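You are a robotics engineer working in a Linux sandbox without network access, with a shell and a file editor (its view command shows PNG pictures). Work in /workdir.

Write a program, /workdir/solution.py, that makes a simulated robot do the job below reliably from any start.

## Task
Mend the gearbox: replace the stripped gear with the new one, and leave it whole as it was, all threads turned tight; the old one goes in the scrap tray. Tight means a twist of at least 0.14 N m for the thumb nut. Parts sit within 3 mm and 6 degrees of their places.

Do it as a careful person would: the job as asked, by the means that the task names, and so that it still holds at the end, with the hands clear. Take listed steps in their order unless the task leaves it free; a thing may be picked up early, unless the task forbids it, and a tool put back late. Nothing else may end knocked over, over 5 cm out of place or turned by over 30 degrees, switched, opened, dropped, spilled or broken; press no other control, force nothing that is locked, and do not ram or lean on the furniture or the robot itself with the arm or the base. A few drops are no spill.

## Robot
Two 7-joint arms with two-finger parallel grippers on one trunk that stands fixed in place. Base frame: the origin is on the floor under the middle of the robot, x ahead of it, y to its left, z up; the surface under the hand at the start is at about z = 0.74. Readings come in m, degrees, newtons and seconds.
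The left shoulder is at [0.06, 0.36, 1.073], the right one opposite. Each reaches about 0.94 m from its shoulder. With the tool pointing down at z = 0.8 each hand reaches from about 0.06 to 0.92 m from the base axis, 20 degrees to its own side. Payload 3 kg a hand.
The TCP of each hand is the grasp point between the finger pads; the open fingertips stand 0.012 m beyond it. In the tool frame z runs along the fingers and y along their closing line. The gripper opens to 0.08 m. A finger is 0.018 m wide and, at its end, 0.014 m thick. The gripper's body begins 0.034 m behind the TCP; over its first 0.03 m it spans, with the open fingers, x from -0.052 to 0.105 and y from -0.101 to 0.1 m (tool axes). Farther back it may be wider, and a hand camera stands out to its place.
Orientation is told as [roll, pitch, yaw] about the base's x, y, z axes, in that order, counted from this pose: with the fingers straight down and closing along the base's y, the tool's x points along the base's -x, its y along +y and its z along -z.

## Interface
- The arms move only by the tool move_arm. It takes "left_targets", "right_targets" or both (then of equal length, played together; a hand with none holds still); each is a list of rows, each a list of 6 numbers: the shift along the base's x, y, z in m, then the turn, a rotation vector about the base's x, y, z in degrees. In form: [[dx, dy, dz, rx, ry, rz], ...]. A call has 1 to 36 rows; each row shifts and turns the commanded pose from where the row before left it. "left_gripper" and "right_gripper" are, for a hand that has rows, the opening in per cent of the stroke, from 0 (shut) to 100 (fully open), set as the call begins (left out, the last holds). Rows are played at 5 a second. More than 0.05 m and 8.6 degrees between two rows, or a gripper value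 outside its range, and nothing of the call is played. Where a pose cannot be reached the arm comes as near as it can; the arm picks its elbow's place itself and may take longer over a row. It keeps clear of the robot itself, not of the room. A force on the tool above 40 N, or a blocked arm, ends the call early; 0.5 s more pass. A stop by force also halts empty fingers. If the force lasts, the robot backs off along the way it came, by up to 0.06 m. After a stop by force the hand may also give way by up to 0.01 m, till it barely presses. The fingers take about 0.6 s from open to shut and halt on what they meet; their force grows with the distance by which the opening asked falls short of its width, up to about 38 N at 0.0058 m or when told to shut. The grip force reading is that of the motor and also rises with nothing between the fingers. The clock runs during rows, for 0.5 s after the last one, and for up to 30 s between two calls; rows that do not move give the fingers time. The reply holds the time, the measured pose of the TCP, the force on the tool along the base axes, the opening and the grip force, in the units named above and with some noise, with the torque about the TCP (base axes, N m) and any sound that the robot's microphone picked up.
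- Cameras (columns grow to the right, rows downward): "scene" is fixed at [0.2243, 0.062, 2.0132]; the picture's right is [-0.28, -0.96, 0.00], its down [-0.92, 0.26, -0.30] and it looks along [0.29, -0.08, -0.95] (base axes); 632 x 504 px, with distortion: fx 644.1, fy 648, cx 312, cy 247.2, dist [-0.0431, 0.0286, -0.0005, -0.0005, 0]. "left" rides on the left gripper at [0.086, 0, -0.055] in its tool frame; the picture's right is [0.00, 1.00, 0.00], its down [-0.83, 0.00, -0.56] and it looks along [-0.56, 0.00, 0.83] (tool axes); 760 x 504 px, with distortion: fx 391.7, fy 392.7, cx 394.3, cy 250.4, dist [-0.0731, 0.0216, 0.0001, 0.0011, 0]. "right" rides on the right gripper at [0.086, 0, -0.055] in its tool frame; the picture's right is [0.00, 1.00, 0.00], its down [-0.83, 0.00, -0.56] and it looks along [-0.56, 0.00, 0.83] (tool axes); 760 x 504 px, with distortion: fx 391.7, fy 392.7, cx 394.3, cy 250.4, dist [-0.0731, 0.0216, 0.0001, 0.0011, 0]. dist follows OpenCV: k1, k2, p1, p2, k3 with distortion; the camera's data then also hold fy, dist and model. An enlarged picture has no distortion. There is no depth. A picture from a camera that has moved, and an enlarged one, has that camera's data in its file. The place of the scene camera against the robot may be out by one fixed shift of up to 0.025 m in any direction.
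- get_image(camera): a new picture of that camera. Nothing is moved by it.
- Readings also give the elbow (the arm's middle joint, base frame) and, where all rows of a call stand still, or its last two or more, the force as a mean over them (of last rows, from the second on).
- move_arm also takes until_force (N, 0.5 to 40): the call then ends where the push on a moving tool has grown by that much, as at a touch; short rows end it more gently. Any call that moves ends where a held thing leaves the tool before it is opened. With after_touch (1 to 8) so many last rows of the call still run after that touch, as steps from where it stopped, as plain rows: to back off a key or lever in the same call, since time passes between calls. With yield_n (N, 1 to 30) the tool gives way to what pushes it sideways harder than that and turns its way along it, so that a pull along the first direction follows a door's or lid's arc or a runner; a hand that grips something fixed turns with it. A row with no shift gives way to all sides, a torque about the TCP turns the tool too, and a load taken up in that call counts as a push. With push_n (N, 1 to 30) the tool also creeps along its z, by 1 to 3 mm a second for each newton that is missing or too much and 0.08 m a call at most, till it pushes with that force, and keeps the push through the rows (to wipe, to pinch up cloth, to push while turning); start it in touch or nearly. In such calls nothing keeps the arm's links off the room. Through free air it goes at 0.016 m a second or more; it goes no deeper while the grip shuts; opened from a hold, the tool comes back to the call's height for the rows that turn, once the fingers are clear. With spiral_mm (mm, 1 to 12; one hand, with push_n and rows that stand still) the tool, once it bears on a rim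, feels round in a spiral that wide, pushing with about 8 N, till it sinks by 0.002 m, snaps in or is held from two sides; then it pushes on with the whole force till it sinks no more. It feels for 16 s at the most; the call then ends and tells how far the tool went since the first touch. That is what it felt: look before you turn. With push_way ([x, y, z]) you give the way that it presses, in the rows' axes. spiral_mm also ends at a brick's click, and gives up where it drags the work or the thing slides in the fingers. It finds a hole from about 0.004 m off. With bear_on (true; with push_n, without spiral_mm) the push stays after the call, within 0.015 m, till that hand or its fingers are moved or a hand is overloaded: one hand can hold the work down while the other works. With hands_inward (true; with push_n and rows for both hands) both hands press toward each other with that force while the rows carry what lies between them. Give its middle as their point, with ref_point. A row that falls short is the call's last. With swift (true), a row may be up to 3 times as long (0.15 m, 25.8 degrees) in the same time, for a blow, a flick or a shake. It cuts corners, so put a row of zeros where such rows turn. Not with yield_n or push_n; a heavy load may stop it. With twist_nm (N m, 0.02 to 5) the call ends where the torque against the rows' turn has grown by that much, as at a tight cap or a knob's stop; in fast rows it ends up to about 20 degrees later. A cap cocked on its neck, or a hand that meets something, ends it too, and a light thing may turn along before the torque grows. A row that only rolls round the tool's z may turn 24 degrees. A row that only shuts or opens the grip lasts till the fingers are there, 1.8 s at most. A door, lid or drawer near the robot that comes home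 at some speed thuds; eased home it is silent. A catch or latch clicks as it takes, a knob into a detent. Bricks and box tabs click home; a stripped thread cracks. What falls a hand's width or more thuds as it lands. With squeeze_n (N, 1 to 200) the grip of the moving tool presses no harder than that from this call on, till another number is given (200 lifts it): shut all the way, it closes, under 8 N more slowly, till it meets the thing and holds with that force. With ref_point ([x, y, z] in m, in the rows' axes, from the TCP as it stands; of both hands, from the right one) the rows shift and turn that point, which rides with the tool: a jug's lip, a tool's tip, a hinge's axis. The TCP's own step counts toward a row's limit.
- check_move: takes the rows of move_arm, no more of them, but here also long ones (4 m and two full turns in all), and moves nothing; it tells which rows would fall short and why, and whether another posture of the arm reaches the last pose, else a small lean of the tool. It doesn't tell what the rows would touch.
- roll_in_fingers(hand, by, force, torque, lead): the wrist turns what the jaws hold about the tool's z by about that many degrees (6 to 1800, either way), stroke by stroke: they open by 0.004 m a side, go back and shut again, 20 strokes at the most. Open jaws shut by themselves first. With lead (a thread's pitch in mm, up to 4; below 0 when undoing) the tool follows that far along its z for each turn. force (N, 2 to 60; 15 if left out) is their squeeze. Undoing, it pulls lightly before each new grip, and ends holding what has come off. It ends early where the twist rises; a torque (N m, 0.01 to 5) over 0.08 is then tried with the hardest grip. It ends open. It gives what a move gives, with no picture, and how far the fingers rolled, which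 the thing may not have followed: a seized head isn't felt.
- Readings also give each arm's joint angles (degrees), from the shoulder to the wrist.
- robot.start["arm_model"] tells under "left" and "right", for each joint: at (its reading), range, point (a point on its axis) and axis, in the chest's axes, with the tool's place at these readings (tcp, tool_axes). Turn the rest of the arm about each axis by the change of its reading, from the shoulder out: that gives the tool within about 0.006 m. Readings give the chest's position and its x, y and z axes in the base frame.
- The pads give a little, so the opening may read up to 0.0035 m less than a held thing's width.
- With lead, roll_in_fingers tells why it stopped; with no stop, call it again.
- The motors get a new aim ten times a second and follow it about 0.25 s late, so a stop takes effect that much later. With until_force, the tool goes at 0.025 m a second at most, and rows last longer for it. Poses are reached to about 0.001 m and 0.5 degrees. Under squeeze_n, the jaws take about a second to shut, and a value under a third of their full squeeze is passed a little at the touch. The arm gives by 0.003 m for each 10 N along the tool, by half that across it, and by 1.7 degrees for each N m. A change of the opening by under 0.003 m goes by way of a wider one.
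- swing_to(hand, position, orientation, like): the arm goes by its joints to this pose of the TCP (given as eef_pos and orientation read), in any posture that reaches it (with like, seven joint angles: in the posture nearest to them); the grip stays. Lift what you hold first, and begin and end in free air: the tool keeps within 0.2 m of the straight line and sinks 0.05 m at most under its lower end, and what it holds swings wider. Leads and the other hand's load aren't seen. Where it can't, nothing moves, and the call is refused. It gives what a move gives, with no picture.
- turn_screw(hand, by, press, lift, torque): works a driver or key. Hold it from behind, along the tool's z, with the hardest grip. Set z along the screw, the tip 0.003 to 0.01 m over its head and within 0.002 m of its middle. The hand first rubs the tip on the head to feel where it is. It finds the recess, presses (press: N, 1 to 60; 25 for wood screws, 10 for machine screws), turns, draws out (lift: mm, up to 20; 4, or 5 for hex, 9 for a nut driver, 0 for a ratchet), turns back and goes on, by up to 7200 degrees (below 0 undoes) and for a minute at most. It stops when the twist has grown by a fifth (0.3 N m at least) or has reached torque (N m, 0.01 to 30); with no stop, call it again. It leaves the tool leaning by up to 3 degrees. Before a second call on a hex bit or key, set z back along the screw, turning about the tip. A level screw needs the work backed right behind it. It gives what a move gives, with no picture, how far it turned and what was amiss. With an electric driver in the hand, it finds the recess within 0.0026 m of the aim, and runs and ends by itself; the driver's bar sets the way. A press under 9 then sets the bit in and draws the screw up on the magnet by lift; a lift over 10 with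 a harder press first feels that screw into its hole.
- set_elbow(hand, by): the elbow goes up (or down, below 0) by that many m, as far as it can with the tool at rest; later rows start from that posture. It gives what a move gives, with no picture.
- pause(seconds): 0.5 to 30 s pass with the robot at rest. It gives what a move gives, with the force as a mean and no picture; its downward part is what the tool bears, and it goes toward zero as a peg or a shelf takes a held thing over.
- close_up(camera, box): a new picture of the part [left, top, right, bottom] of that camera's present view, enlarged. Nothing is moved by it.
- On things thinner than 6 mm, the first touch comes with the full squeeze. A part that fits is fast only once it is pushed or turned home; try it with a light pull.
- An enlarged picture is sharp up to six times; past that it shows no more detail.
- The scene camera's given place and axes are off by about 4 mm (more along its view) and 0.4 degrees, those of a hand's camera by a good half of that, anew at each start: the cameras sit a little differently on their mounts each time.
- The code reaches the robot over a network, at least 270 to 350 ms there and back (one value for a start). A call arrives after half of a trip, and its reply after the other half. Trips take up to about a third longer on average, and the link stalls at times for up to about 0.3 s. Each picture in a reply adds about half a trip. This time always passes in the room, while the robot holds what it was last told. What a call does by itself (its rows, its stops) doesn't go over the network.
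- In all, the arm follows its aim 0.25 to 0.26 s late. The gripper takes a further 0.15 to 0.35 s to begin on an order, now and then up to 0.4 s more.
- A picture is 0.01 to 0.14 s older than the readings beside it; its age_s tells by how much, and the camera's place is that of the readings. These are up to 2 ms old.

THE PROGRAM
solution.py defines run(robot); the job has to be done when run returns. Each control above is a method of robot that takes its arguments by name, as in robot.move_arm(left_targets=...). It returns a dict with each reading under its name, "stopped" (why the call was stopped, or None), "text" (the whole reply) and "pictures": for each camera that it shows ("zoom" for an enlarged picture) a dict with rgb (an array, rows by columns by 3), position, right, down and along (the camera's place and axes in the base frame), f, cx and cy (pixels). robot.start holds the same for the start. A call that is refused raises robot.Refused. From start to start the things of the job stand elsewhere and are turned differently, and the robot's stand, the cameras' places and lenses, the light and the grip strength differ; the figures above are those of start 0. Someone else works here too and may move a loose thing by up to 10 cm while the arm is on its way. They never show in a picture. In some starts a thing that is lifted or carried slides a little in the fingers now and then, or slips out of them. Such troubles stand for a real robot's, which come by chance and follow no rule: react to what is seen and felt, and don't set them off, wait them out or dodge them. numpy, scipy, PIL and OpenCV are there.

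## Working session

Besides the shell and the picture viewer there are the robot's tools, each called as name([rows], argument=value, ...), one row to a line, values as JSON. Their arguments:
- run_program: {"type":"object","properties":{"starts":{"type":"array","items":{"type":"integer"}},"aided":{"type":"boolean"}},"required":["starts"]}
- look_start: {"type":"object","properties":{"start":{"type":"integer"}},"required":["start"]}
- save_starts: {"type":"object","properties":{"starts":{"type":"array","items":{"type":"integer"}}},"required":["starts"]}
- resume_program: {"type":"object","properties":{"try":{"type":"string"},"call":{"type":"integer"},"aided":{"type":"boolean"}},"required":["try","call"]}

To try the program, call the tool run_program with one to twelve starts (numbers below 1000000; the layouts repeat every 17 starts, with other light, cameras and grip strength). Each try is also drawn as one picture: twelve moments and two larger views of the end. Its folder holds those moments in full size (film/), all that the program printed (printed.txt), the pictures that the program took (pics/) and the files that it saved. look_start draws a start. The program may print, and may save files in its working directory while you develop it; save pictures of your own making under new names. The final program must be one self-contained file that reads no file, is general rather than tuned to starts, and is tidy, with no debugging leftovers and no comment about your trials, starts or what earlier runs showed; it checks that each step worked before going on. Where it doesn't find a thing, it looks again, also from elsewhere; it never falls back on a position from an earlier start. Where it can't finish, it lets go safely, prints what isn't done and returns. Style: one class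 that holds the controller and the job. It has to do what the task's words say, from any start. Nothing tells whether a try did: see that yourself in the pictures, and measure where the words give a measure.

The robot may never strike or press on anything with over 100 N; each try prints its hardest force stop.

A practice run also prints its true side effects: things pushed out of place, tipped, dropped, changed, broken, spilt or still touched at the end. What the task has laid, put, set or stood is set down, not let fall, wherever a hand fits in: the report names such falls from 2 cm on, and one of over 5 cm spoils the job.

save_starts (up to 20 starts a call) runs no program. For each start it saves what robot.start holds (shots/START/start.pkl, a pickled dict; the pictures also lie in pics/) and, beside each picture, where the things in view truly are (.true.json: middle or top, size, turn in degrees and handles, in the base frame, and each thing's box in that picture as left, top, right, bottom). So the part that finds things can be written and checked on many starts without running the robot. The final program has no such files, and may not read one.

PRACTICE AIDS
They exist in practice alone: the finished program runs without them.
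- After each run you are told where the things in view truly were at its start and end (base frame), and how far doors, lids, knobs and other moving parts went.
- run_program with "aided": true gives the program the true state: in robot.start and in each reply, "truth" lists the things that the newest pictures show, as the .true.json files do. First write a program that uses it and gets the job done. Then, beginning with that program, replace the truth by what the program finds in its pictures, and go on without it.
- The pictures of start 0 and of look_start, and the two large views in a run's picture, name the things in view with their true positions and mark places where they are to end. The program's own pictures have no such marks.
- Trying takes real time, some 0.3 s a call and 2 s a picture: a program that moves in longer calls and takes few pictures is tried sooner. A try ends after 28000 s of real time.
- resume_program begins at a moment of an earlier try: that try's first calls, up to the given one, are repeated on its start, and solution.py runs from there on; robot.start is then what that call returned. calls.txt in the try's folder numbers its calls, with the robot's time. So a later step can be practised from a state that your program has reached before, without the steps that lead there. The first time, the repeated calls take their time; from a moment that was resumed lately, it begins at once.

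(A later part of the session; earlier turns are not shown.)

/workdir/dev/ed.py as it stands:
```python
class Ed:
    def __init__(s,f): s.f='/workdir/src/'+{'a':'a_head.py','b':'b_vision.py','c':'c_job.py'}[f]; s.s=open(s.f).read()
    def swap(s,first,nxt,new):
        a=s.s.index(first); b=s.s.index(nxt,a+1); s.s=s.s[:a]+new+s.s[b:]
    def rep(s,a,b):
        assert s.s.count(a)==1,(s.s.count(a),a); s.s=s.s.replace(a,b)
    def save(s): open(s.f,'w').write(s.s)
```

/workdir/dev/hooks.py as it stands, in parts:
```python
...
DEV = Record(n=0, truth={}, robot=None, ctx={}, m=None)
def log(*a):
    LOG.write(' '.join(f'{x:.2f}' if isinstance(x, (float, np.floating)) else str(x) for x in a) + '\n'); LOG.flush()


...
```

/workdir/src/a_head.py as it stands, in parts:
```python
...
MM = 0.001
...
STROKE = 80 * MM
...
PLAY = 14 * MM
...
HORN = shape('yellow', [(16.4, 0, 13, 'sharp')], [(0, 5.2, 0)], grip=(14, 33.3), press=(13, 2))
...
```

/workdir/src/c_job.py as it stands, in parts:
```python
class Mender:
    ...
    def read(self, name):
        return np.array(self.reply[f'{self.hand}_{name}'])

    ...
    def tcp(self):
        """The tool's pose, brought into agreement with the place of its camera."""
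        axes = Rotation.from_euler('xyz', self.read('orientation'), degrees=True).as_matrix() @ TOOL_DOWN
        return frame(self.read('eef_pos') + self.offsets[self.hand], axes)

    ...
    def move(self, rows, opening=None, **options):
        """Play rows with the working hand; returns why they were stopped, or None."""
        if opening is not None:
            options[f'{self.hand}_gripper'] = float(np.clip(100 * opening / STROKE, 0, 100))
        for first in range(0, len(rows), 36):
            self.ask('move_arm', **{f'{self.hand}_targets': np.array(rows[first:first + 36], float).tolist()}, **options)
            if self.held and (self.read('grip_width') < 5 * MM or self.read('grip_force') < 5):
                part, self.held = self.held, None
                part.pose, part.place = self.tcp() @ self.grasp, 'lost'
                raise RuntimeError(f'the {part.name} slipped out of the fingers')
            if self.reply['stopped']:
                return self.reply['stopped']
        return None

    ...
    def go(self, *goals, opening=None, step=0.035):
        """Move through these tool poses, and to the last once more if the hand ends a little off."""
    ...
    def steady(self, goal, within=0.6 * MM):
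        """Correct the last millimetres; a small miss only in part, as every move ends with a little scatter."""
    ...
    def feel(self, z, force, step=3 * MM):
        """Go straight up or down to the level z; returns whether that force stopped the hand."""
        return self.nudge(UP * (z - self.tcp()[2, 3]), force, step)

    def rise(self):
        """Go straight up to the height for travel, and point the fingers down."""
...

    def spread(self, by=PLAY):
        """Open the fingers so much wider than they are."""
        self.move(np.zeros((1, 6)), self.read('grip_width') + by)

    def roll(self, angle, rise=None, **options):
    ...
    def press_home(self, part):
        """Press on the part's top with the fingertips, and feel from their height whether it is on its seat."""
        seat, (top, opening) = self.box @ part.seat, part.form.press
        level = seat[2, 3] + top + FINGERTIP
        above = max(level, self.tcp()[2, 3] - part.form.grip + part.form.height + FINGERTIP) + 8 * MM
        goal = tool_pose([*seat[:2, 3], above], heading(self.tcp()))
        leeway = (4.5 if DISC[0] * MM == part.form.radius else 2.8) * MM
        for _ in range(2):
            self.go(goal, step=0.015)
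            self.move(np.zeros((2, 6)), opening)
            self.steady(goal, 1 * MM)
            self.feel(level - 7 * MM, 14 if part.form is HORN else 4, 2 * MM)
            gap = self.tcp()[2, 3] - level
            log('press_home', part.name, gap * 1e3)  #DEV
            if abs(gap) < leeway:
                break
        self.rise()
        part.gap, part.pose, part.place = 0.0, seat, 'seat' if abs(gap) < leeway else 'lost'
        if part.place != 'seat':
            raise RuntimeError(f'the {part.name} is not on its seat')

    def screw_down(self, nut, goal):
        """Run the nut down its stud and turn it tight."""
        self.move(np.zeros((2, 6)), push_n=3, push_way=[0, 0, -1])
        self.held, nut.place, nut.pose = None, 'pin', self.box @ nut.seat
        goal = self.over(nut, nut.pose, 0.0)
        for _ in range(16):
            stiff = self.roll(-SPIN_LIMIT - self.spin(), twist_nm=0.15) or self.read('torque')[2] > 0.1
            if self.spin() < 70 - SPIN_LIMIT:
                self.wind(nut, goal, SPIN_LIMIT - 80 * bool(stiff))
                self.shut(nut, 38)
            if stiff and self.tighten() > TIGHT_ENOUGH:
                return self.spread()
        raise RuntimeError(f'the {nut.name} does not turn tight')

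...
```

run_program(starts=[17,18,19,20,21,22,23,24,25,26,27,28], aided=true)

```text
start 17: the program ran to its end; ended at 1011 s after 519 calls; force stops 0; side effects: none; picture: runs/021_start17/film.png
truly, at the start (base frame, m): new gear middle [0.726, -0.148, 0.749], turned 80.0 degrees; blue gear middle [0.675, -0.001, 0.792], turned -103.0 degrees; output gear middle [0.668, -0.033, 0.81], turned -103.0 degrees; red bridge middle [0.675, -0.001, 0.81], turned -103.0 degrees; thumb nut middle [0.695, 0.089, 0.822], turned -103.0 degrees; thumb nut middle [0.655, -0.09, 0.822], turned -103.0 degrees; round horn middle [0.668, -0.033, 0.826], turned -103.0 degrees; stripped gear middle [0.682, 0.032, 0.781], turned -103.0 degrees; scrap tray top [0.531, 0.032, 0.744], turned 157.0 degrees; red fuse middle [0.68, 0.392, 0.758], turned -13.0 degrees; motor driver module middle [0.62, 0.405, 0.76], turned -13.0 degrees; radio module middle [0.632, 0.458, 0.761], turned -103.0 degrees; regulator module middle [0.692, 0.444, 0.76], turned 77.0 degrees; lithium cell middle [0.438, -0.348, 0.778], turned -103.0 degrees; lithium cell middle [0.477, -0.357, 0.778], turned -103.0 degrees; lithium cell middle [0.516, -0.366, 0.778], turned -103.0 degrees
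truly, at the end (base frame, m): new gear middle [0.682, 0.032, 0.781], turned 70.0 degrees; blue gear middle [0.675, 0.0, 0.792], turned -103.0 degrees; output gear middle [0.668, -0.033, 0.81], turned -93.0 degrees; red bridge middle [0.674, 0.0, 0.81], turned -103.0 degrees; thumb nut middle [0.695, 0.089, 0.822], turned -95.0 degrees; thumb nut middle [0.655, -0.09, 0.822], turned 2.0 degrees; round horn middle [0.668, -0.033, 0.826], turned -103.0 degrees; stripped gear middle [0.531, 0.029, 0.753], turned -102.0 degrees; scrap tray top [0.531, 0.032, 0.744], turned 157.0 degrees; pack lid middle [0.397, -0.574, 0.749], turned -103.0 degrees; lithium cell middle [0.466, -0.404, 0.778], turned -103.0 degrees; lithium cell middle [0.427, -0.395, 0.778], turned -103.0 degrees; orange frame middle [0.485, -0.593, 0.749], turned -103.0 degrees; lithium cell middle [0.505, -0.412, 0.778], turned -103.0 degrees; lithium cell middle [0.544, -0.421, 0.778], turned -103.0 degrees; lithium cell middle [0.477, -0.357, 0.778], turned -103.0 degrees
The gearbox is mended.

start 18: the program ran to its end; ended at 984 s after 508 calls; force stops 0; side effects: none; picture: runs/021_start18/film.png
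truly, at the start (base frame, m): new gear middle [0.561, -0.188, 0.749], turned 82.0 degrees; blue gear middle [0.675, -0.101, 0.792], turned -103.0 degrees; output gear middle [0.668, -0.133, 0.81], turned -103.0 degrees; red bridge middle [0.675, -0.101, 0.81], turned -103.0 degrees; thumb nut middle [0.695, -0.011, 0.822], turned -103.0 degrees; thumb nut middle [0.655, -0.19, 0.822], turned -103.0 degrees; round horn middle [0.668, -0.133, 0.826], turned -103.0 degrees; stripped gear middle [0.682, -0.068, 0.781], turned -103.0 degrees; scrap tray top [0.744, 0.075, 0.744], turned 43.0 degrees; lithium cell middle [0.438, -0.448, 0.778], turned -103.0 degrees; lithium cell middle [0.477, -0.457, 0.778], turned -103.0 degrees; lithium cell middle [0.516, -0.466, 0.778], turned -103.0 degrees; lithium cell middle [0.555, -0.474, 0.778], turned -103.0 degrees; lithium cell middle [0.427, -0.495, 0.778], turned -103.0 degrees; lithium cell middle [0.466, -0.504, 0.778], turned -103.0 degrees; motor driver module middle [0.62, 0.305, 0.76], turned -13.0 degrees
truly, at the end (base frame, m): new gear middle [0.682, -0.069, 0.781], turned 101.0 degrees; spacer sleeve middle [0.682, -0.068, 0.796], turned 146.0 degrees; blue gear middle [0.675, -0.101, 0.792], turned -113.0 degrees; output gear middle [0.667, -0.133, 0.81], turned -82.0 degrees; red bridge middle [0.675, -0.1, 0.81], turned -103.0 degrees; thumb nut middle [0.695, -0.011, 0.822], turned -153.0 degrees; thumb nut middle [0.655, -0.19, 0.822], turned 14.0 degrees; round horn middle [0.667, -0.133, 0.826], turned -102.0 degrees; stripped gear middle [0.742, 0.071, 0.753], turned -87.0 degrees; scrap tray top [0.744, 0.075, 0.744], turned 43.0 degrees; lithium cell middle [0.427, -0.495, 0.778], turned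 -103.0 degrees; lithium cell middle [0.466, -0.504, 0.778], turned -103.0 degrees; lithium cell middle [0.505, -0.512, 0.778], turned -103.0 degrees; lithium cell middle [0.438, -0.448, 0.778], turned -103.0 degrees; lithium cell middle [0.477, -0.457, 0.778], turned -103.0 degrees; lithium cell middle [0.516, -0.466, 0.778], turned -103.0 degrees
the output gear is no longer under the hand; trying again
The gearbox is mended.

start 19: the program ran to its end; ended at 957 s after 479 calls; force stops 0; side effects: none; picture: runs/021_start19/film.png
truly, at the start (base frame, m): new gear middle [0.821, -0.139, 0.749], turned -24.0 degrees; blue gear middle [0.725, -0.051, 0.792], turned -103.0 degrees; output gear middle [0.718, -0.083, 0.81], turned -103.0 degrees; red bridge middle [0.725, -0.051, 0.81], turned -103.0 degrees; thumb nut middle [0.745, 0.039, 0.822], turned -103.0 degrees; thumb nut middle [0.705, -0.14, 0.822], turned -103.0 degrees; round horn middle [0.718, -0.083, 0.826], turned -103.0 degrees; stripped gear middle [0.732, -0.018, 0.781], turned -103.0 degrees; scrap tray top [0.579, -0.094, 0.744], turned 115.0 degrees; lithium cell middle [0.488, -0.398, 0.778], turned -103.0 degrees; lithium cell middle [0.527, -0.407, 0.778], turned -103.0 degrees; motor driver module middle [0.67, 0.355, 0.76], turned -13.0 degrees; lithium cell middle [0.477, -0.445, 0.778], turned -103.0 degrees; lithium cell middle [0.566, -0.416, 0.778], turned -103.0 degrees; red fuse middle [0.73, 0.342, 0.758], turned -13.0 degrees; lithium cell middle [0.516, -0.454, 0.778], turned -103.0 degrees
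truly, at the end (base frame, m): new gear middle [0.732, -0.018, 0.781], turned 26.0 degrees; blue gear middle [0.725, -0.05, 0.792], turned -103.0 degrees; output gear middle [0.718, -0.083, 0.81], turned -93.0 degrees; red bridge middle [0.725, -0.05, 0.81], turned -103.0 degrees; thumb nut middle [0.745, 0.039, 0.822], turned -6.0 degrees; thumb nut middle [0.705, -0.14, 0.822], turned 36.0 degrees; round horn middle [0.718, -0.083, 0.826], turned -103.0 degrees; stripped gear middle [0.581, -0.088, 0.753], turned -88.0 degrees; scrap tray top [0.579, -0.094, 0.744], turned 115.0 degrees; lithium cell middle [0.477, -0.445, 0.778], turned -103.0 degrees; lithium cell middle [0.516, -0.454, 0.778], turned -103.0 degrees; lithium cell middle [0.555, -0.462, 0.778], turned -103.0 degrees; lithium cell middle [0.488, -0.398, 0.778], turned -103.0 degrees; pack lid middle [0.447, -0.624, 0.749], turned -103.0 degrees; lithium cell middle [0.527, -0.407, 0.778], turned -103.0 degrees; lithium cell middle [0.594, -0.471, 0.778], turned -103.0 degrees
The gearbox is mended.

start 20: the program ran to its end; ended at 1033 s after 513 calls; force stops 0; side effects: none; picture: runs/021_start20/film.png
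truly, at the start (base frame, m): new gear middle [0.628, -0.137, 0.749], turned -129.0 degrees; spacer sleeve middle [0.782, 0.082, 0.796], turned -103.0 degrees; blue gear middle [0.775, 0.049, 0.792], turned -103.0 degrees; output gear middle [0.768, 0.017, 0.81], turned -103.0 degrees; red bridge middle [0.775, 0.049, 0.81], turned -103.0 degrees; thumb nut middle [0.795, 0.139, 0.822], turned -103.0 degrees; thumb nut middle [0.755, -0.04, 0.822], turned -103.0 degrees; round horn middle [0.768, 0.017, 0.826], turned -103.0 degrees; stripped gear middle [0.782, 0.082, 0.781], turned -103.0 degrees; scrap tray top [0.669, 0.057, 0.744], turned 116.0 degrees; lithium cell middle [0.616, -0.316, 0.778], turned -103.0 degrees; lithium cell middle [0.655, -0.324, 0.778], turned -103.0 degrees; lithium cell middle [0.577, -0.307, 0.778], turned -103.0 degrees; lithium cell middle [0.538, -0.298, 0.778], turned -103.0 degrees; lithium cell middle [0.605, -0.362, 0.778], turned -103.0 degrees; lithium cell middle [0.644, -0.371, 0.778], turned -103.0 degrees
truly, at the end (base frame, m): new gear middle [0.782, 0.082, 0.781], turned -126.0 degrees; spacer sleeve middle [0.782, 0.082, 0.796], turned -103.0 degrees; blue gear middle [0.775, 0.049, 0.792], turned -103.0 degrees; output gear middle [0.768, 0.017, 0.81], turned -104.0 degrees; red bridge middle [0.775, 0.049, 0.81], turned -103.0 degrees; thumb nut middle [0.795, 0.139, 0.822], turned 16.0 degrees; thumb nut middle [0.755, -0.04, 0.822], turned 17.0 degrees; round horn middle [0.768, 0.017, 0.826], turned -103.0 degrees; stripped gear middle [0.668, 0.052, 0.753], turned -73.0 degrees; scrap tray top [0.669, 0.057, 0.744], turned 116.0 degrees; pack lid middle [0.497, -0.524, 0.749], turned -103.0 degrees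; orange frame middle [0.585, -0.543, 0.749], turned -103.0 degrees; lithium cell middle [0.527, -0.345, 0.778], turned -103.0 degrees; lithium cell middle [0.566, -0.354, 0.778], turned -103.0 degrees; lithium cell middle [0.605, -0.362, 0.778], turned -103.0 degrees; lithium cell middle [0.538, -0.298, 0.778], turned -103.0 degrees
The gearbox is mended.

start 21: the program ran to its end; ended at 1017 s after 543 calls; force stops 0; side effects: none; picture: runs/021_start21/film.png
truly, at the start (base frame, m): new gear middle [0.774, -0.191, 0.749], turned -65.0 degrees; blue gear middle [0.725, -0.051, 0.792], turned -103.0 degrees; output gear middle [0.718, -0.083, 0.81], turned -103.0 degrees; red bridge middle [0.725, -0.051, 0.81], turned -103.0 degrees; thumb nut middle [0.745, 0.039, 0.822], turned -103.0 degrees; thumb nut middle [0.705, -0.14, 0.822], turned -103.0 degrees; round horn middle [0.718, -0.083, 0.826], turned -103.0 degrees; stripped gear middle [0.732, -0.018, 0.781], turned -103.0 degrees; scrap tray top [0.585, -0.052, 0.744], turned -148.0 degrees; lithium cell middle [0.566, -0.416, 0.778], turned -103.0 degrees; lithium cell middle [0.605, -0.424, 0.778], turned -103.0 degrees; lithium cell middle [0.527, -0.407, 0.778], turned -103.0 degrees; lithium cell middle [0.488, -0.398, 0.778], turned -103.0 degrees; lithium cell middle [0.555, -0.462, 0.778], turned -103.0 degrees; lithium cell middle [0.594, -0.471, 0.778], turned -103.0 degrees; lithium cell middle [0.516, -0.454, 0.778], turned -103.0 degrees
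truly, at the end (base frame, m): new gear middle [0.732, -0.018, 0.781], turned -77.0 degrees; blue gear middle [0.725, -0.051, 0.792], turned -91.0 degrees; output gear middle [0.718, -0.083, 0.81], turned -94.0 degrees; red bridge middle [0.725, -0.051, 0.81], turned -103.0 degrees; thumb nut middle [0.745, 0.039, 0.822], turned 6.0 degrees; thumb nut middle [0.705, -0.14, 0.822], turned 35.0 degrees; round horn middle [0.718, -0.083, 0.826], turned -103.0 degrees; stripped gear middle [0.586, -0.047, 0.753], turned -87.0 degrees; scrap tray top [0.585, -0.052, 0.744], turned -148.0 degrees; lithium cell middle [0.477, -0.445, 0.778], turned -103.0 degrees; lithium cell middle [0.516, -0.454, 0.778], turned -103.0 degrees; lithium cell middle [0.555, -0.462, 0.778], turned -103.0 degrees; lithium cell middle [0.488, -0.398, 0.778], turned -103.0 degrees; pack lid middle [0.447, -0.624, 0.749], turned -103.0 degrees; lithium cell middle [0.527, -0.407, 0.778], turned -103.0 degrees; lithium cell middle [0.594, -0.471, 0.778], turned -103.0 degrees
The gearbox is mended.

start 22: the program ran to its end; ended at 1069 s after 531 calls; force stops 0; side effects: none; picture: runs/021_start22/film.png
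truly, at the start (base frame, m): new gear middle [0.612, -0.338, 0.749], turned 13.0 degrees; blue gear middle [0.625, -0.101, 0.792], turned -103.0 degrees; output gear middle [0.618, -0.133, 0.81], turned -103.0 degrees; red bridge middle [0.625, -0.101, 0.81], turned -103.0 degrees; thumb nut middle [0.645, -0.011, 0.822], turned -103.0 degrees; thumb nut middle [0.605, -0.19, 0.822], turned -103.0 degrees; round horn middle [0.618, -0.133, 0.826], turned -103.0 degrees; stripped gear middle [0.632, -0.068, 0.781], turned -103.0 degrees; scrap tray top [0.489, -0.046, 0.744], turned -48.0 degrees; lithium cell middle [0.505, -0.474, 0.778], turned -103.0 degrees; lithium cell middle [0.466, -0.466, 0.778], turned -103.0 degrees; lithium cell middle [0.494, -0.521, 0.778], turned -103.0 degrees; lithium cell middle [0.427, -0.457, 0.778], turned -103.0 degrees; silver thumb nut middle [0.61, -0.487, 0.746], turned -103.0 degrees; lithium cell middle [0.388, -0.448, 0.778], turned -103.0 degrees; silver thumb nut middle [0.597, -0.543, 0.746], turned -103.0 degrees
truly, at the end (base frame, m): new gear middle [0.632, -0.068, 0.781], turned 21.0 degrees; spacer sleeve middle [0.632, -0.068, 0.796], turned -103.0 degrees; blue gear middle [0.625, -0.1, 0.792], turned -102.0 degrees; output gear middle [0.618, -0.133, 0.81], turned -93.0 degrees; red bridge middle [0.625, -0.1, 0.81], turned -103.0 degrees; thumb nut middle [0.645, -0.011, 0.822], turned -7.0 degrees; thumb nut middle [0.605, -0.19, 0.822], turned 22.0 degrees; round horn middle [0.618, -0.133, 0.826], turned -103.0 degrees; stripped gear middle [0.49, -0.041, 0.753], turned -88.0 degrees; scrap tray top [0.489, -0.046, 0.744], turned -48.0 degrees; lithium cell middle [0.416, -0.504, 0.778], turned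 -103.0 degrees; lithium cell middle [0.455, -0.512, 0.778], turned -103.0 degrees; lithium cell middle [0.377, -0.495, 0.778], turned -103.0 degrees; lithium cell middle [0.494, -0.521, 0.778], turned -103.0 degrees; lithium cell middle [0.427, -0.457, 0.778], turned -103.0 degrees; lithium cell middle [0.466, -0.466, 0.778], turned -103.0 degrees
the horn slipped out of the fingers; trying again
The gearbox is mended.

start 23: the program ran to its end; ended at 1036 s after 514 calls; force stops 0; side effects: none; picture: runs/021_start23/film.png
truly, at the start (base frame, m): new gear middle [0.676, -0.132, 0.749], turned -96.0 degrees; spacer sleeve middle [0.782, 0.082, 0.796], turned -103.0 degrees; blue gear middle [0.775, 0.049, 0.792], turned -103.0 degrees; output gear middle [0.768, 0.017, 0.81], turned -103.0 degrees; red bridge middle [0.775, 0.049, 0.81], turned -103.0 degrees; thumb nut middle [0.795, 0.139, 0.822], turned -103.0 degrees; thumb nut middle [0.755, -0.04, 0.822], turned -103.0 degrees; round horn middle [0.768, 0.017, 0.826], turned -103.0 degrees; stripped gear middle [0.782, 0.082, 0.781], turned -103.0 degrees; scrap tray top [0.687, 0.052, 0.744], turned 80.0 degrees; lithium cell middle [0.538, -0.298, 0.778], turned -103.0 degrees; lithium cell middle [0.577, -0.307, 0.778], turned -103.0 degrees; lithium cell middle [0.616, -0.316, 0.778], turned -103.0 degrees; lithium cell middle [0.527, -0.345, 0.778], turned -103.0 degrees; lithium cell middle [0.566, -0.354, 0.778], turned -103.0 degrees; lithium cell middle [0.655, -0.324, 0.778], turned -103.0 degrees
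truly, at the end (base frame, m): new gear middle [0.782, 0.081, 0.781], turned -106.0 degrees; blue gear middle [0.775, 0.049, 0.792], turned -103.0 degrees; output gear middle [0.768, 0.017, 0.81], turned -103.0 degrees; red bridge middle [0.775, 0.049, 0.81], turned -102.0 degrees; thumb nut middle [0.795, 0.139, 0.822], turned 15.0 degrees; thumb nut middle [0.755, -0.04, 0.822], turned 13.0 degrees; round horn middle [0.768, 0.017, 0.826], turned -103.0 degrees; stripped gear middle [0.686, 0.048, 0.753], turned -43.0 degrees; scrap tray top [0.687, 0.052, 0.744], turned 80.0 degrees; pack lid middle [0.497, -0.524, 0.749], turned -103.0 degrees; orange frame middle [0.585, -0.543, 0.749], turned -103.0 degrees; lithium cell middle [0.527, -0.345, 0.778], turned -103.0 degrees; lithium cell middle [0.566, -0.354, 0.778], turned -103.0 degrees; lithium cell middle [0.605, -0.362, 0.778], turned -103.0 degrees; lithium cell middle [0.538, -0.298, 0.778], turned -103.0 degrees; lithium cell middle [0.577, -0.307, 0.778], turned -103.0 degrees
The gearbox is mended.

start 24: the program ran to its end; ended at 935 s after 468 calls; force stops 0; side effects: none; picture: runs/021_start24/film.png
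truly, at the start (base frame, m): new gear middle [0.525, -0.169, 0.749], turned -29.0 degrees; blue gear middle [0.625, -0.101, 0.792], turned -103.0 degrees; output gear middle [0.618, -0.133, 0.81], turned -103.0 degrees; red bridge middle [0.625, -0.101, 0.81], turned -103.0 degrees; thumb nut middle [0.645, -0.011, 0.822], turned -103.0 degrees; thumb nut middle [0.605, -0.19, 0.822], turned -103.0 degrees; round horn middle [0.618, -0.133, 0.826], turned -103.0 degrees; stripped gear middle [0.632, -0.068, 0.781], turned -103.0 degrees; scrap tray top [0.557, 0.099, 0.744], turned -103.0 degrees; lithium cell middle [0.427, -0.457, 0.778], turned -103.0 degrees; lithium cell middle [0.466, -0.466, 0.778], turned -103.0 degrees; lithium cell middle [0.388, -0.448, 0.778], turned -103.0 degrees; scrap tray middle [0.557, 0.099, 0.751], turned -103.0 degrees; lithium cell middle [0.505, -0.474, 0.778], turned -103.0 degrees; motor driver module middle [0.57, 0.305, 0.76], turned -13.0 degrees; red fuse middle [0.63, 0.292, 0.758], turned -13.0 degrees
truly, at the end (base frame, m): new gear middle [0.632, -0.068, 0.781], turned 1.0 degrees; blue gear middle [0.625, -0.1, 0.792], turned -102.0 degrees; output gear middle [0.618, -0.133, 0.81], turned -102.0 degrees; red bridge middle [0.625, -0.101, 0.81], turned -103.0 degrees; thumb nut middle [0.645, -0.011, 0.822], turned 1.0 degrees; thumb nut middle [0.605, -0.19, 0.822], turned 26.0 degrees; round horn middle [0.618, -0.133, 0.826], turned -103.0 degrees; stripped gear middle [0.558, 0.103, 0.753], turned -73.0 degrees; scrap tray top [0.557, 0.099, 0.744], turned -103.0 degrees; lithium cell middle [0.416, -0.504, 0.778], turned -103.0 degrees; lithium cell middle [0.455, -0.512, 0.778], turned -103.0 degrees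; lithium cell middle [0.377, -0.495, 0.778], turned -103.0 degrees; lithium cell middle [0.494, -0.521, 0.778], turned -103.0 degrees; lithium cell middle [0.427, -0.457, 0.778], turned -103.0 degrees; lithium cell middle [0.466, -0.466, 0.778], turned -103.0 degrees; lithium cell middle [0.388, -0.448, 0.778], turned -103.0 degrees
The gearbox is mended.

start 25: the program ran to its end; ended at 989 s after 501 calls; force stops 0; side effects: none; picture: runs/021_start25/film.png
truly, at the start (base frame, m): new gear middle [0.583, -0.127, 0.749], turned -117.0 degrees; blue gear middle [0.675, 0.049, 0.792], turned -103.0 degrees; output gear middle [0.668, 0.017, 0.81], turned -103.0 degrees; red bridge middle [0.675, 0.049, 0.81], turned -103.0 degrees; thumb nut middle [0.695, 0.139, 0.822], turned -103.0 degrees; thumb nut middle [0.655, -0.04, 0.822], turned -103.0 degrees; round horn middle [0.668, 0.017, 0.826], turned -103.0 degrees; stripped gear middle [0.682, 0.082, 0.781], turned -103.0 degrees; scrap tray top [0.513, 0.019, 0.744], turned -6.0 degrees; lithium cell middle [0.555, -0.324, 0.778], turned -103.0 degrees; lithium cell middle [0.544, -0.371, 0.778], turned -103.0 degrees; silver thumb nut middle [0.66, -0.337, 0.746], turned -103.0 degrees; motor driver module middle [0.62, 0.455, 0.76], turned -13.0 degrees; red fuse middle [0.68, 0.442, 0.758], turned -13.0 degrees; silver thumb nut middle [0.647, -0.393, 0.746], turned -103.0 degrees; scrap tray middle [0.513, 0.019, 0.751], turned -6.0 degrees
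truly, at the end (base frame, m): new gear middle [0.682, 0.081, 0.781], turned -123.0 degrees; blue gear middle [0.675, 0.049, 0.792], turned -113.0 degrees; output gear middle [0.668, 0.017, 0.81], turned -103.0 degrees; red bridge middle [0.675, 0.049, 0.81], turned -103.0 degrees; thumb nut middle [0.695, 0.139, 0.822], turned 29.0 degrees; thumb nut middle [0.655, -0.04, 0.822], turned -3.0 degrees; round horn middle [0.668, 0.017, 0.826], turned -102.0 degrees; stripped gear middle [0.511, 0.016, 0.753], turned -103.0 degrees; scrap tray top [0.513, 0.019, 0.744], turned -6.0 degrees; pack lid middle [0.397, -0.524, 0.749], turned -103.0 degrees; orange frame middle [0.485, -0.543, 0.749], turned -103.0 degrees; lithium cell middle [0.466, -0.354, 0.778], turned -103.0 degrees; lithium cell middle [0.427, -0.345, 0.778], turned -103.0 degrees; lithium cell middle [0.505, -0.362, 0.778], turned -103.0 degrees; lithium cell middle [0.544, -0.371, 0.778], turned -103.0 degrees; pack base middle [0.607, -0.571, 0.794], turned -103.0 degrees
The gearbox is mended.

start 26: the program ran to its end; ended at 1126 s after 571 calls; force stops 0; side effects: none; picture: runs/021_start26/film.png
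truly, at the start (base frame, m): new gear middle [0.675, -0.131, 0.749], turned 21.0 degrees; spacer sleeve middle [0.782, 0.032, 0.796], turned -103.0 degrees; blue gear middle [0.775, -0.001, 0.792], turned -103.0 degrees; output gear middle [0.768, -0.033, 0.81], turned -103.0 degrees; red bridge middle [0.775, -0.001, 0.81], turned -103.0 degrees; thumb nut middle [0.795, 0.089, 0.822], turned -103.0 degrees; thumb nut middle [0.755, -0.09, 0.822], turned -103.0 degrees; round horn middle [0.768, -0.033, 0.826], turned -103.0 degrees; stripped gear middle [0.782, 0.032, 0.781], turned -103.0 degrees; scrap tray top [0.812, 0.187, 0.744], turned -118.0 degrees; lithium cell middle [0.538, -0.348, 0.778], turned -103.0 degrees; lithium cell middle [0.577, -0.357, 0.778], turned -103.0 degrees; lithium cell middle [0.527, -0.395, 0.778], turned -103.0 degrees; lithium cell middle [0.616, -0.366, 0.778], turned -103.0 degrees; lithium cell middle [0.566, -0.404, 0.778], turned -103.0 degrees; lithium cell middle [0.605, -0.412, 0.778], turned -103.0 degrees
truly, at the end (base frame, m): new gear middle [0.782, 0.032, 0.781], turned 11.0 degrees; blue gear middle [0.775, 0.0, 0.792], turned -114.0 degrees; output gear middle [0.708, -0.001, 0.754], turned -30.0 degrees; red bridge middle [0.775, 0.0, 0.81], turned -103.0 degrees; thumb nut middle [0.795, 0.089, 0.822], turned 28.0 degrees; thumb nut middle [0.755, -0.09, 0.822], turned 17.0 degrees; round horn middle [0.768, -0.031, 0.822], turned -103.0 degrees; stripped gear middle [0.811, 0.183, 0.753], turned -73.0 degrees; scrap tray top [0.812, 0.187, 0.744], turned -118.0 degrees; pack lid middle [0.497, -0.574, 0.749], turned -103.0 degrees; lithium cell middle [0.527, -0.395, 0.778], turned -103.0 degrees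; lithium cell middle [0.566, -0.404, 0.778], turned -103.0 degrees; orange frame middle [0.585, -0.593, 0.749], turned -103.0 degrees; lithium cell middle [0.538, -0.348, 0.778], turned -103.0 degrees; lithium cell middle [0.605, -0.412, 0.778], turned -103.0 degrees; lithium cell middle [0.577, -0.357, 0.778], turned -103.0 degrees
the horn is not on its seat; trying again
the horn is not on its seat; trying again
The gearbox is mended.

start 27: the program ran to its end; ended at 1075 s after 559 calls; force stops 0; side effects: none; picture: runs/021_start27/film.png
truly, at the start (base frame, m): new gear middle [0.631, -0.252, 0.749], turned -132.0 degrees; spacer sleeve middle [0.732, -0.068, 0.796], turned -103.0 degrees; blue gear middle [0.725, -0.101, 0.792], turned -103.0 degrees; output gear middle [0.718, -0.133, 0.81], turned -103.0 degrees; red bridge middle [0.725, -0.101, 0.81], turned -103.0 degrees; thumb nut middle [0.745, -0.011, 0.822], turned -103.0 degrees; thumb nut middle [0.705, -0.19, 0.822], turned -103.0 degrees; round horn middle [0.718, -0.133, 0.826], turned -103.0 degrees; stripped gear middle [0.732, -0.068, 0.781], turned -103.0 degrees; scrap tray top [0.769, 0.083, 0.744], turned -2.0 degrees; motor driver module middle [0.67, 0.305, 0.76], turned -13.0 degrees; red fuse middle [0.73, 0.292, 0.758], turned -13.0 degrees; lithium cell middle [0.488, -0.448, 0.778], turned -103.0 degrees; radio module middle [0.682, 0.358, 0.761], turned -103.0 degrees; lithium cell middle [0.527, -0.457, 0.778], turned -103.0 degrees; regulator module middle [0.742, 0.344, 0.76], turned 77.0 degrees
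truly, at the end (base frame, m): new gear middle [0.732, -0.068, 0.781], turned -126.0 degrees; blue gear middle [0.725, -0.1, 0.792], turned -102.0 degrees; output gear middle [0.718, -0.133, 0.81], turned -102.0 degrees; red bridge middle [0.725, -0.1, 0.81], turned -103.0 degrees; thumb nut middle [0.745, -0.011, 0.822], turned 21.0 degrees; thumb nut middle [0.705, -0.19, 0.822], turned 29.0 degrees; round horn middle [0.718, -0.133, 0.826], turned -102.0 degrees; stripped gear middle [0.767, 0.078, 0.753], turned -74.0 degrees; scrap tray top [0.769, 0.083, 0.744], turned -2.0 degrees; lithium cell middle [0.477, -0.495, 0.778], turned -103.0 degrees; lithium cell middle [0.516, -0.504, 0.778], turned -103.0 degrees; lithium cell middle [0.488, -0.448, 0.778], turned -103.0 degrees; lithium cell middle [0.527, -0.457, 0.778], turned -103.0 degrees; lithium cell middle [0.555, -0.512, 0.778], turned -103.0 degrees; lithium cell middle [0.566, -0.466, 0.778], turned -103.0 degrees; lithium cell middle [0.594, -0.521, 0.778], turned -103.0 degrees
the horn is no longer under the hand; trying again
The gearbox is mended.

start 28: the program ran to its end; ended at 946 s after 486 calls; force stops 0; side effects: none; picture: runs/021_start28/film.png
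truly, at the start (base frame, m): new gear middle [0.599, -0.136, 0.749], turned -155.0 degrees; blue gear middle [0.675, 0.049, 0.792], turned -103.0 degrees; output gear middle [0.668, 0.017, 0.81], turned -103.0 degrees; red bridge middle [0.675, 0.049, 0.81], turned -103.0 degrees; thumb nut middle [0.695, 0.139, 0.822], turned -103.0 degrees; thumb nut middle [0.655, -0.04, 0.822], turned -103.0 degrees; round horn middle [0.668, 0.017, 0.826], turned -103.0 degrees; stripped gear middle [0.682, 0.082, 0.781], turned -103.0 degrees; scrap tray top [0.629, 0.211, 0.744], turned -176.0 degrees; lithium cell middle [0.555, -0.324, 0.778], turned -103.0 degrees; lithium cell middle [0.516, -0.316, 0.778], turned -103.0 degrees; lithium cell middle [0.477, -0.307, 0.778], turned -103.0 degrees; lithium cell middle [0.544, -0.371, 0.778], turned -103.0 degrees; lithium cell middle [0.505, -0.362, 0.778], turned -103.0 degrees; lithium cell middle [0.438, -0.298, 0.778], turned -103.0 degrees; lithium cell middle [0.466, -0.354, 0.778], turned -103.0 degrees
truly, at the end (base frame, m): new gear middle [0.682, 0.081, 0.781], turned -156.0 degrees; blue gear middle [0.675, 0.049, 0.792], turned -92.0 degrees; output gear middle [0.668, 0.017, 0.81], turned -123.0 degrees; red bridge middle [0.675, 0.049, 0.81], turned -103.0 degrees; thumb nut middle [0.695, 0.139, 0.822], turned 0.0 degrees; thumb nut middle [0.655, -0.04, 0.822], turned 10.0 degrees; round horn middle [0.668, 0.017, 0.826], turned -103.0 degrees; stripped gear middle [0.628, 0.207, 0.753], turned -73.0 degrees; scrap tray top [0.629, 0.211, 0.744], turned -176.0 degrees; pack lid middle [0.397, -0.524, 0.749], turned -103.0 degrees; orange frame middle [0.485, -0.543, 0.749], turned -103.0 degrees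; lithium cell middle [0.466, -0.354, 0.778], turned -103.0 degrees; lithium cell middle [0.427, -0.345, 0.778], turned -103.0 degrees; lithium cell middle [0.505, -0.362, 0.778], turned -103.0 degrees; lithium cell middle [0.544, -0.371, 0.778], turned -103.0 degrees; pack base middle [0.607, -0.571, 0.794], turned -103.0 degrees
The gearbox is mended.
```

```bash
cd /workdir; grep -v '^convey' runs/021_start26/log.txt | cut -c1-210 | sed -n '/== output gear table -> seat/,/== bridge table -> seat/p'
```

```text
== output gear table -> seat
roomiest output gear 1.10 1.10 lean 0.00 spin 55.01
plan output gear [180   0   0   0   0] lift 0.00 width 16.70 down [0. 0. 1.] left 0.00
  279 586.3 r6 gripper=100 [ -22.1 -116.9  139.9] y32.6 j16 F[0 0 0] T0.01 w80.2 g0 
  280 587.6 r0 seconds=0.5 [ -22.3 -117.   140. ] y32.6 j16 F[0 1 0] T0.01 w80.2 g0 
  281 look ['locate'] offset [ 0.41 -0.56 -0.7 ]
locate output gear 0 0.01 0.50 [-0.   -0.59]
roomiest output gear 1.21 1.21 lean 0.00 spin 60.63
plan output gear [180   0   0   0   0] lift 0.00 width 16.70 down [0. 0. 1.] left 0.00
  282 590.8 r4 gripper=38.4 [ -38.6 -101.1   58.1] y32.6 j14 F[0 0 0] T0.01 w38.4 g0 
  283 592.1 r0 seconds=0.5 [ -38.6 -101.2   58.1] y32.6 j14 F[0 0 0] T0.01 w31.5 g0 
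  284 look ['pick_up'] offset [ 0.13 -0.63 -0.8 ]
refine output gear 0.49 [-0.59  0.27]
steady [1.22 0.4  0.  ] -0.00 0
  285 593.7 r2  [ -38.9 -100.6   57.3] y32.6 j15 F[-1  0  1] T-0.02 w31.5 g0 
steady [0.32 0.2  0.7 ] -0.00 1
  286 596.3 r9 until=4 [-38.5 -99.6  23.9] y32.6 j15 F[0 0 0] T-0.01 w31.5 g0 
steady [-0.58  0.8  -0.92] -0.00 0
  287 597.5 r2  [ -40.2 -100.6   23.6] y32.6 j14 F[0 0 1] T0.01 w31.5 g0 
steady [ 0.02 -1.1  -0.62] -0.00 1
  288 598.7 r2  [ -38.9 -100.1   23.5] y32.6 j14 F[-1  0 -1] T0.01 w31.5 g0 
steady [-0.18  0.3  -0.52] -0.00 2
  289 601.4 r1 squeeze=30 gripper=0 [-39.  -99.9  22.5] y32.6 j14 F[ 0 -1  0] T-0.01 w16.8 g26 
  290 604.5 r10  [ 32.3   0.2 123.5] y77.2 j-40 F[-1  0 -2] T-0.07 w16.8 g27 
  291 605.7 r0 seconds=0.5 [ 32.4   0.3 123.8] y77.1 j-40 F[ 0  0 -1] T0.04 w16.8 g27 
  292 look ['thread_on'] offset [ 0.22 -0.6  -0.75]
    TRUE in hand output gear [-0.67  0.13  0.48] tilt 0 yaw 0
slide output gear -1.00
steady [ -0.48  -0.25 -25.87] -0.20 0
  293 608.1 r5  [32.   0.2 99.4] y77.6 j-40 F[-1  0  1] T0.02 w16.8 g26 
steady [-0.38 -0.65 -1.37] 0.30 1
  294 609.2 r2  [32.5 -0.8 98.3] y77.1 j-40 F[-1  0  0] T0.03 w16.8 g27 
steady [ 0.72 -0.45 -0.27] -0.20 2
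  295 610.6 r2  [33.5  0.  98.9] y77.5 j-40 F[ 0  0 -1] T0.0 w16.8 g26 
  296 613.7 r10 until=5 [33.4  0.1 74.4] y77.5 j-40 F[0 0 0] T-0.01 w16.8 g27 row 10 (right hand): F changed by as much as was asked; the commanded pose now lies on the row's line, as far along as the tool got
thread_on output gear 0 0.37 [-0.02 -0.65]
  297 615.0 r1 gripper=38.5 [33.4  0.1 74.4] y77.5 j-40 F[0 0 1] T-0.05 w30.7 g0 
  298 616.4 r3  [ 32.8  -0.  108.3] y77.5 j-40 F[ 0 -1  0] T-0.01 w30.7 g0 
  299 620.1 r2 gripper=2.5 [ 33.1   0.2 108.6] y77.5 j-40 F[0 1 0] T-0.02 w11.2 g0 
steady [-0.12  0.2  -0.57] -0.00 0
  300 622.8 r8 until=4 [33.1  0.2 96.3] y77.5 j-40 F[0 1 1] T0.02 w8.2 g30 row 8 (right hand): F changed by as much as was asked; the commanded pose now lies on the row's line, as far along as the tool got
press_home output gear -3.73
  301 624.0 r2  [ 33.5  -1.3 139.2] y77.5 j-40 F[ 0  0 -1] T0.01 w8.2 g30 
== bridge table -> seat
```

```bash
cd /workdir; grep -v '^  [0-9]\|^steady\|^convey\|^roomiest\|^plan' runs/021_start26/log.txt | cut -c1-170 | sed -n '/== bridge table -> seat/,$p'; for s in 17 18 19 20 21 22 23 24 25 26 27 28; do echo $s $(grep '^press_home' runs/021_start$s/log.txt | awk '{print $NF}' | tr '\n' ' ') '|' $(grep '^slide' runs/021_start$s/log.txt | awk '{print $NF}' | tr '\n' ' '); done
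```

```text
== bridge table -> seat
locate bridge 0 0.01 0.87 [-0.25  0.36]
refine bridge 0.87 [-0.43 -0.41]
    TRUE in hand bridge [-0.97 -0.39 -0.56] tilt 0 yaw 0
slide bridge -0.25
thread_on bridge 0 4.12 [-0.16 -0.09]
thread_on bridge 1 0.22 [0.44 0.41]
press_home bridge 0.77
== left nut table -> seat
locate left nut 0 0.01 0.87 [-0.6   0.93]
refine left nut 0.91 [0.22 0.08]
    TRUE in hand left nut [-0.34 -0.41 -0.26] tilt 1 yaw 147
slide left nut -0.50
thread_on left nut 0 4.91 [-0.05 -0.25]
tighten 0.30
press_home left nut 0.21
== right nut table -> seat
locate right nut 0 0.01 0.92 [-0.41 -0.48]
refine right nut 0.83 [-0.16 -0.32]
    TRUE in hand right nut [-0.31  0.36 -0.52] tilt 0 yaw 151
slide right nut -1.00
thread_on right nut 0 5.62 [-0.08 -0.23]
tighten 0.26
press_home right nut 1.02
== horn table -> seat
locate horn 0 0.01 0.72 [-0.91 -0.4 ]
refine horn 0.68 [-0.36  0.23]
dots 0.36
    TRUE in hand horn [ 0.08 -0.13  0.73] tilt 1 yaw -90
slide horn 0.00
thread_on horn 0 2.67 [-0.21  0.57]
press_home horn -3.13
press_home horn -3.13
TROUBLE the horn is not on its seat
== horn lost -> seat
FOUND 503 horn merit 0.63 at [31.84  0.55 81.62] tilt 2.35 | true [31.38 -0.04 82.62] 0
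== horn pin -> seat
    TRUE in hand horn [-1.9  -0.09  3.03] tilt 0 yaw -90
slide horn 2.25
thread_on horn 0 3.57 [ 0.39 -0.22]
press_home horn -3.08
press_home horn -3.28
TROUBLE the horn is not on its seat
== horn lost -> seat
FOUND 545 horn merit 0.65 at [31.3   0.19 81.59] tilt 1.53 | true [30.4  -0.26 82.62] 0
== horn pin -> seat
    TRUE in hand horn [-1.54  0.05  3.09] tilt 1 yaw -90
slide horn 2.50
thread_on horn 0 2.42 [-0.4  -0.27]
press_home horn -3.08
press_home horn -2.68
cpu 55.18
17 0.22 1.47 0.94 -0.26 -0.31 0.04 0.09 0.87 | -0.50 0.25 0.00 0.75 0.00 -1.25 -0.75 0.50
18 0.48 0.68 0.87 -0.43 -0.53 -0.33 -0.03 -0.53 | -1.00 -0.75 -0.50 -1.50 0.25 0.25 -1.00 -0.75
19 -0.50 -0.05 0.95 -0.80 -0.55 0.40 -0.30 -0.50 | -0.25 0.50 0.25 -1.25 0.25 -0.75 -0.25 0.00
20 -0.76 -0.36 0.70 -0.46 -1.26 -0.41 -0.09 -1.16 | 0.00 0.00 -0.50 0.00 0.50 -0.25 -0.50 0.75
21 0.95 1.50 2.10 0.95 1.05 -0.28 1.30 0.65 | -0.75 0.25 0.00 -0.50 -0.75 -0.25 -1.25 0.00
22 -0.66 -0.11 1.09 0.46 -0.66 -0.01 -0.06 -0.76 | -0.50 0.50 -0.25 0.25 -0.50 0.25 -0.75 -0.50
23 -1.58 -0.98 -0.28 -1.58 -1.83 -1.18 -0.49 -1.88 | -0.50 0.00 0.00 0.75 -0.75 0.50 -0.25 1.00
24 -0.21 0.14 0.79 -0.01 -0.06 -1.33 -0.06 -0.11 | 0.75 -0.50 -0.25 -0.25 -0.50 1.25 -0.75 0.75
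25 0.13 0.58 1.63 0.09 -0.22 0.33 0.28 -0.12 | -0.75 2.00 0.00 -1.00 0.25 -1.00 0.00 0.50
26 0.05 0.20 1.57 -3.73 0.77 0.21 1.02 -3.13 -3.13 -3.08 -3.28 -3.08 -2.68 | -1.00 0.25 -0.25 -1.00 -0.25 -0.50 -1.00 0.00 2.25 2.50
27 -0.04 0.46 1.26 0.11 -0.04 0.41 0.46 0.21 | 6.25 -0.50 -0.50 4.75 0.75 0.00 -0.25 0.00
28 -0.15 0.25 1.40 -0.00 -0.45 -0.05 -0.46 -0.81 | -0.50 0.75 0.25 -0.50 0.00 -0.75 -0.50 0.75
```

```bash
cd /workdir; for s in 17 18 19 20 21 22 23 24 25 26 27 28; do echo $s $(grep -B1 ' [rl]2 gripper=\(2.5\|13.8\|11.2\|10\) ' runs/021_start$s/log.txt | grep -v '^--' | awk '{ if (NR%2==1) {t=$2} else {match($0,/w[0-9.]+ g[0-9]+/); printf "%s/%.1fs ", substr($0,RSTART,RLENGTH), $2-t} }'); done; grep -n '^ *29[89]\|^ *300' runs/021_start26/calls.txt | cut -c1-400
```

```text
17 w2.4 g0/2.2s w7.4 g0/2.6s w2.7 g0/1.6s w2.8 g0/1.8s w8.4 g1/3.3s
18 w2.6 g0/1.7s w7.4 g0/1.7s w2.6 g0/1.6s w2.6 g0/1.8s w1.4 g0/1.7s
19 w11.6 g0/3.1s w7.6 g0/2.2s w3.0 g0/2.2s w2.8 g0/2.0s w10.6 g0/5.7s
20 w3.0 g0/2.4s w9.6 g0/2.6s w0.9 g0/1.6s w2.7 g0/1.7s w1.6 g0/5.4s
21 w7.7 g0/3.8s w7.7 g0/2.0s w2.9 g0/1.6s w2.6 g0/1.8s w10.7 g0/4.1s
22 w2.5 g0/2.0s w7.2 g0/2.3s w2.6 g0/1.7s w3.0 g0/1.8s w1.8 g0/3.5s
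23 w2.4 g0/3.6s w9.8 g0/2.4s w1.7 g0/1.9s w2.7 g0/1.7s w10.8 g0/3.7s
24 w3.0 g0/2.0s w8.6 g0/3.5s w2.0 g0/1.6s w2.2 g0/1.6s w8.0 g0/5.5s
25 w1.0 g0/2.1s w7.3 g0/2.2s w2.4 g0/1.7s w2.6 g0/1.7s w8.4 g1/3.4s
26 w11.2 g0/3.7s w9.4 g0/3.2s w2.9 g0/2.1s w1.8 g0/2.0s w3.1 g0/3.6s w3.4 g0/1.1s w1.7 g0/4.2s w1.6 g0/1.2s w1.6 g0/3.8s w1.6 g0/1.2s
27 w2.7 g0/3.3s w7.7 g0/2.4s w2.8 g0/1.6s w2.8 g0/1.6s w1.7 g0/4.5s
28 w1.5 g0/2.1s w7.4 g0/2.2s w2.5 g0/1.6s w2.4 g0/1.6s w11.2 g0/4.3s
298:298 616.4 s move_arm
299:299 620.1 s move_arm
300:300 622.8 s move_arm
```

```bash
cd /workdir; python - <<'E'
exec(open('/workdir/dev/ed.py').read())
e=Ed('c')
e.rep("""        if opening is not None:
            options[f'{self.hand}_gripper'] = float(np.clip(100 * opening / STROKE, 0, 100))
""","""        if opening is not None:
            options = {f'{self.hand}_gripper': float(np.clip(100 * opening / STROKE, 0, 100)), 'squeeze_n': 200, **options}
""")
e.rep("""    def spread(self, by=PLAY):
        \"\"\"Open the fingers so much wider than they are.\"\"\"
        self.move(np.zeros((1, 6)), self.read('grip_width') + by)
""","""    def set_fingers(self, opening):
        \"\"\"Bring the empty fingers to this opening.\"\"\"
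        for _ in range(3):
            self.move(np.zeros((1, 6)), opening)
            if abs(self.read('grip_width') - opening) < 2 * MM and self.read('grip_force') < 5:
                return
        raise RuntimeError(f'the fingers of the {self.hand} hand are caught')

    def spread(self, by=PLAY):
        \"\"\"Open the fingers so much wider than they are.\"\"\"
        self.move(np.zeros((1, 6)), self.read('grip_width') + by)
""")
e.swap("        for _ in range(2):\n            self.go(goal, step=0.015)","    def screw_down","""        for _ in range(2):
            self.go(goal, step=0.015)
            self.set_fingers(opening)
            self.steady(goal, 1 * MM)
            self.feel(level - 7 * MM, 14 if part.form is HORN else 4, 2 * MM)
            gap = self.tcp()[2, 3] - level
            log('press_home', part.name, gap * 1e3)  #DEV
            home = -2.8 * MM < gap < leeway and self.read('grip_force') < 5
            if home:
                break
        if self.read('grip_force') >= 5:
            self.spread()
        self.rise()
        part.gap, part.pose, part.place = 0.0, seat, 'seat' if home else 'lost'
        if not home:
            raise RuntimeError(f'the {part.name} is not on its seat')

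""")
e.save()
E
cat dev/t15.py; for r in 016_start3 019_start3 019_start15 020_start0 020_start2 020_start3 020_start5 020_start7 020_start11 021_start22; do echo $r $(grep -c '^FOUND' runs/$r/log.txt); done
```

```text
exec(open('/workdir/dev/f.py').read())
run=sys.argv[1]; C=ctx(run); ims=[]
for n in map(int,sys.argv[2:]):
    c=C[n]; F=c['found']; name=c['part']; t0=time.time()
    m,part,V,pose,merit=offline(run,C,F['ns'],name,F['place'],F['reach'])
    T=[ctrue(C[k],name,F['place']) for k in F['ns']]; t=[x for x in T if x][0]
    print(n,name,'%.1fs'%(time.time()-t0),round(merit,2),None if pose is None else ((carry(pose,UP*part.form.height/2)-t['centre'])*1e3,round(tilt(pose))),t['tilt'])
    for mid,p,s,col,ok in sorted(FITS,key=lambda f:-f[3]*(f[2]-.4).sum())[:12:2]: print('    ',((mid-t['centre'])*1e3).round(),((carry(p,UP*part.form.height/2)-t['centre'])*1e3).round(),round(tilt(p)),'share %.2f ev %.1f col %.2f'%(s.mean(),col*(s-.4).sum(),col),ok)
    if pose is None: pose=frame(np.array(t['centre'])-UP*part.form.height/2)
    ims+=[draw(v,part.form,pose,300,label=f'{n} {name}',span=.05 if part.form.block is None else None) for v in V]
sheet(ims,4)
016_start3 0
019_start3 1
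019_start15 153
020_start0 13
020_start2 14
020_start3 28
020_start5 24
020_start7 21
020_start11 45
021_start22 1
```

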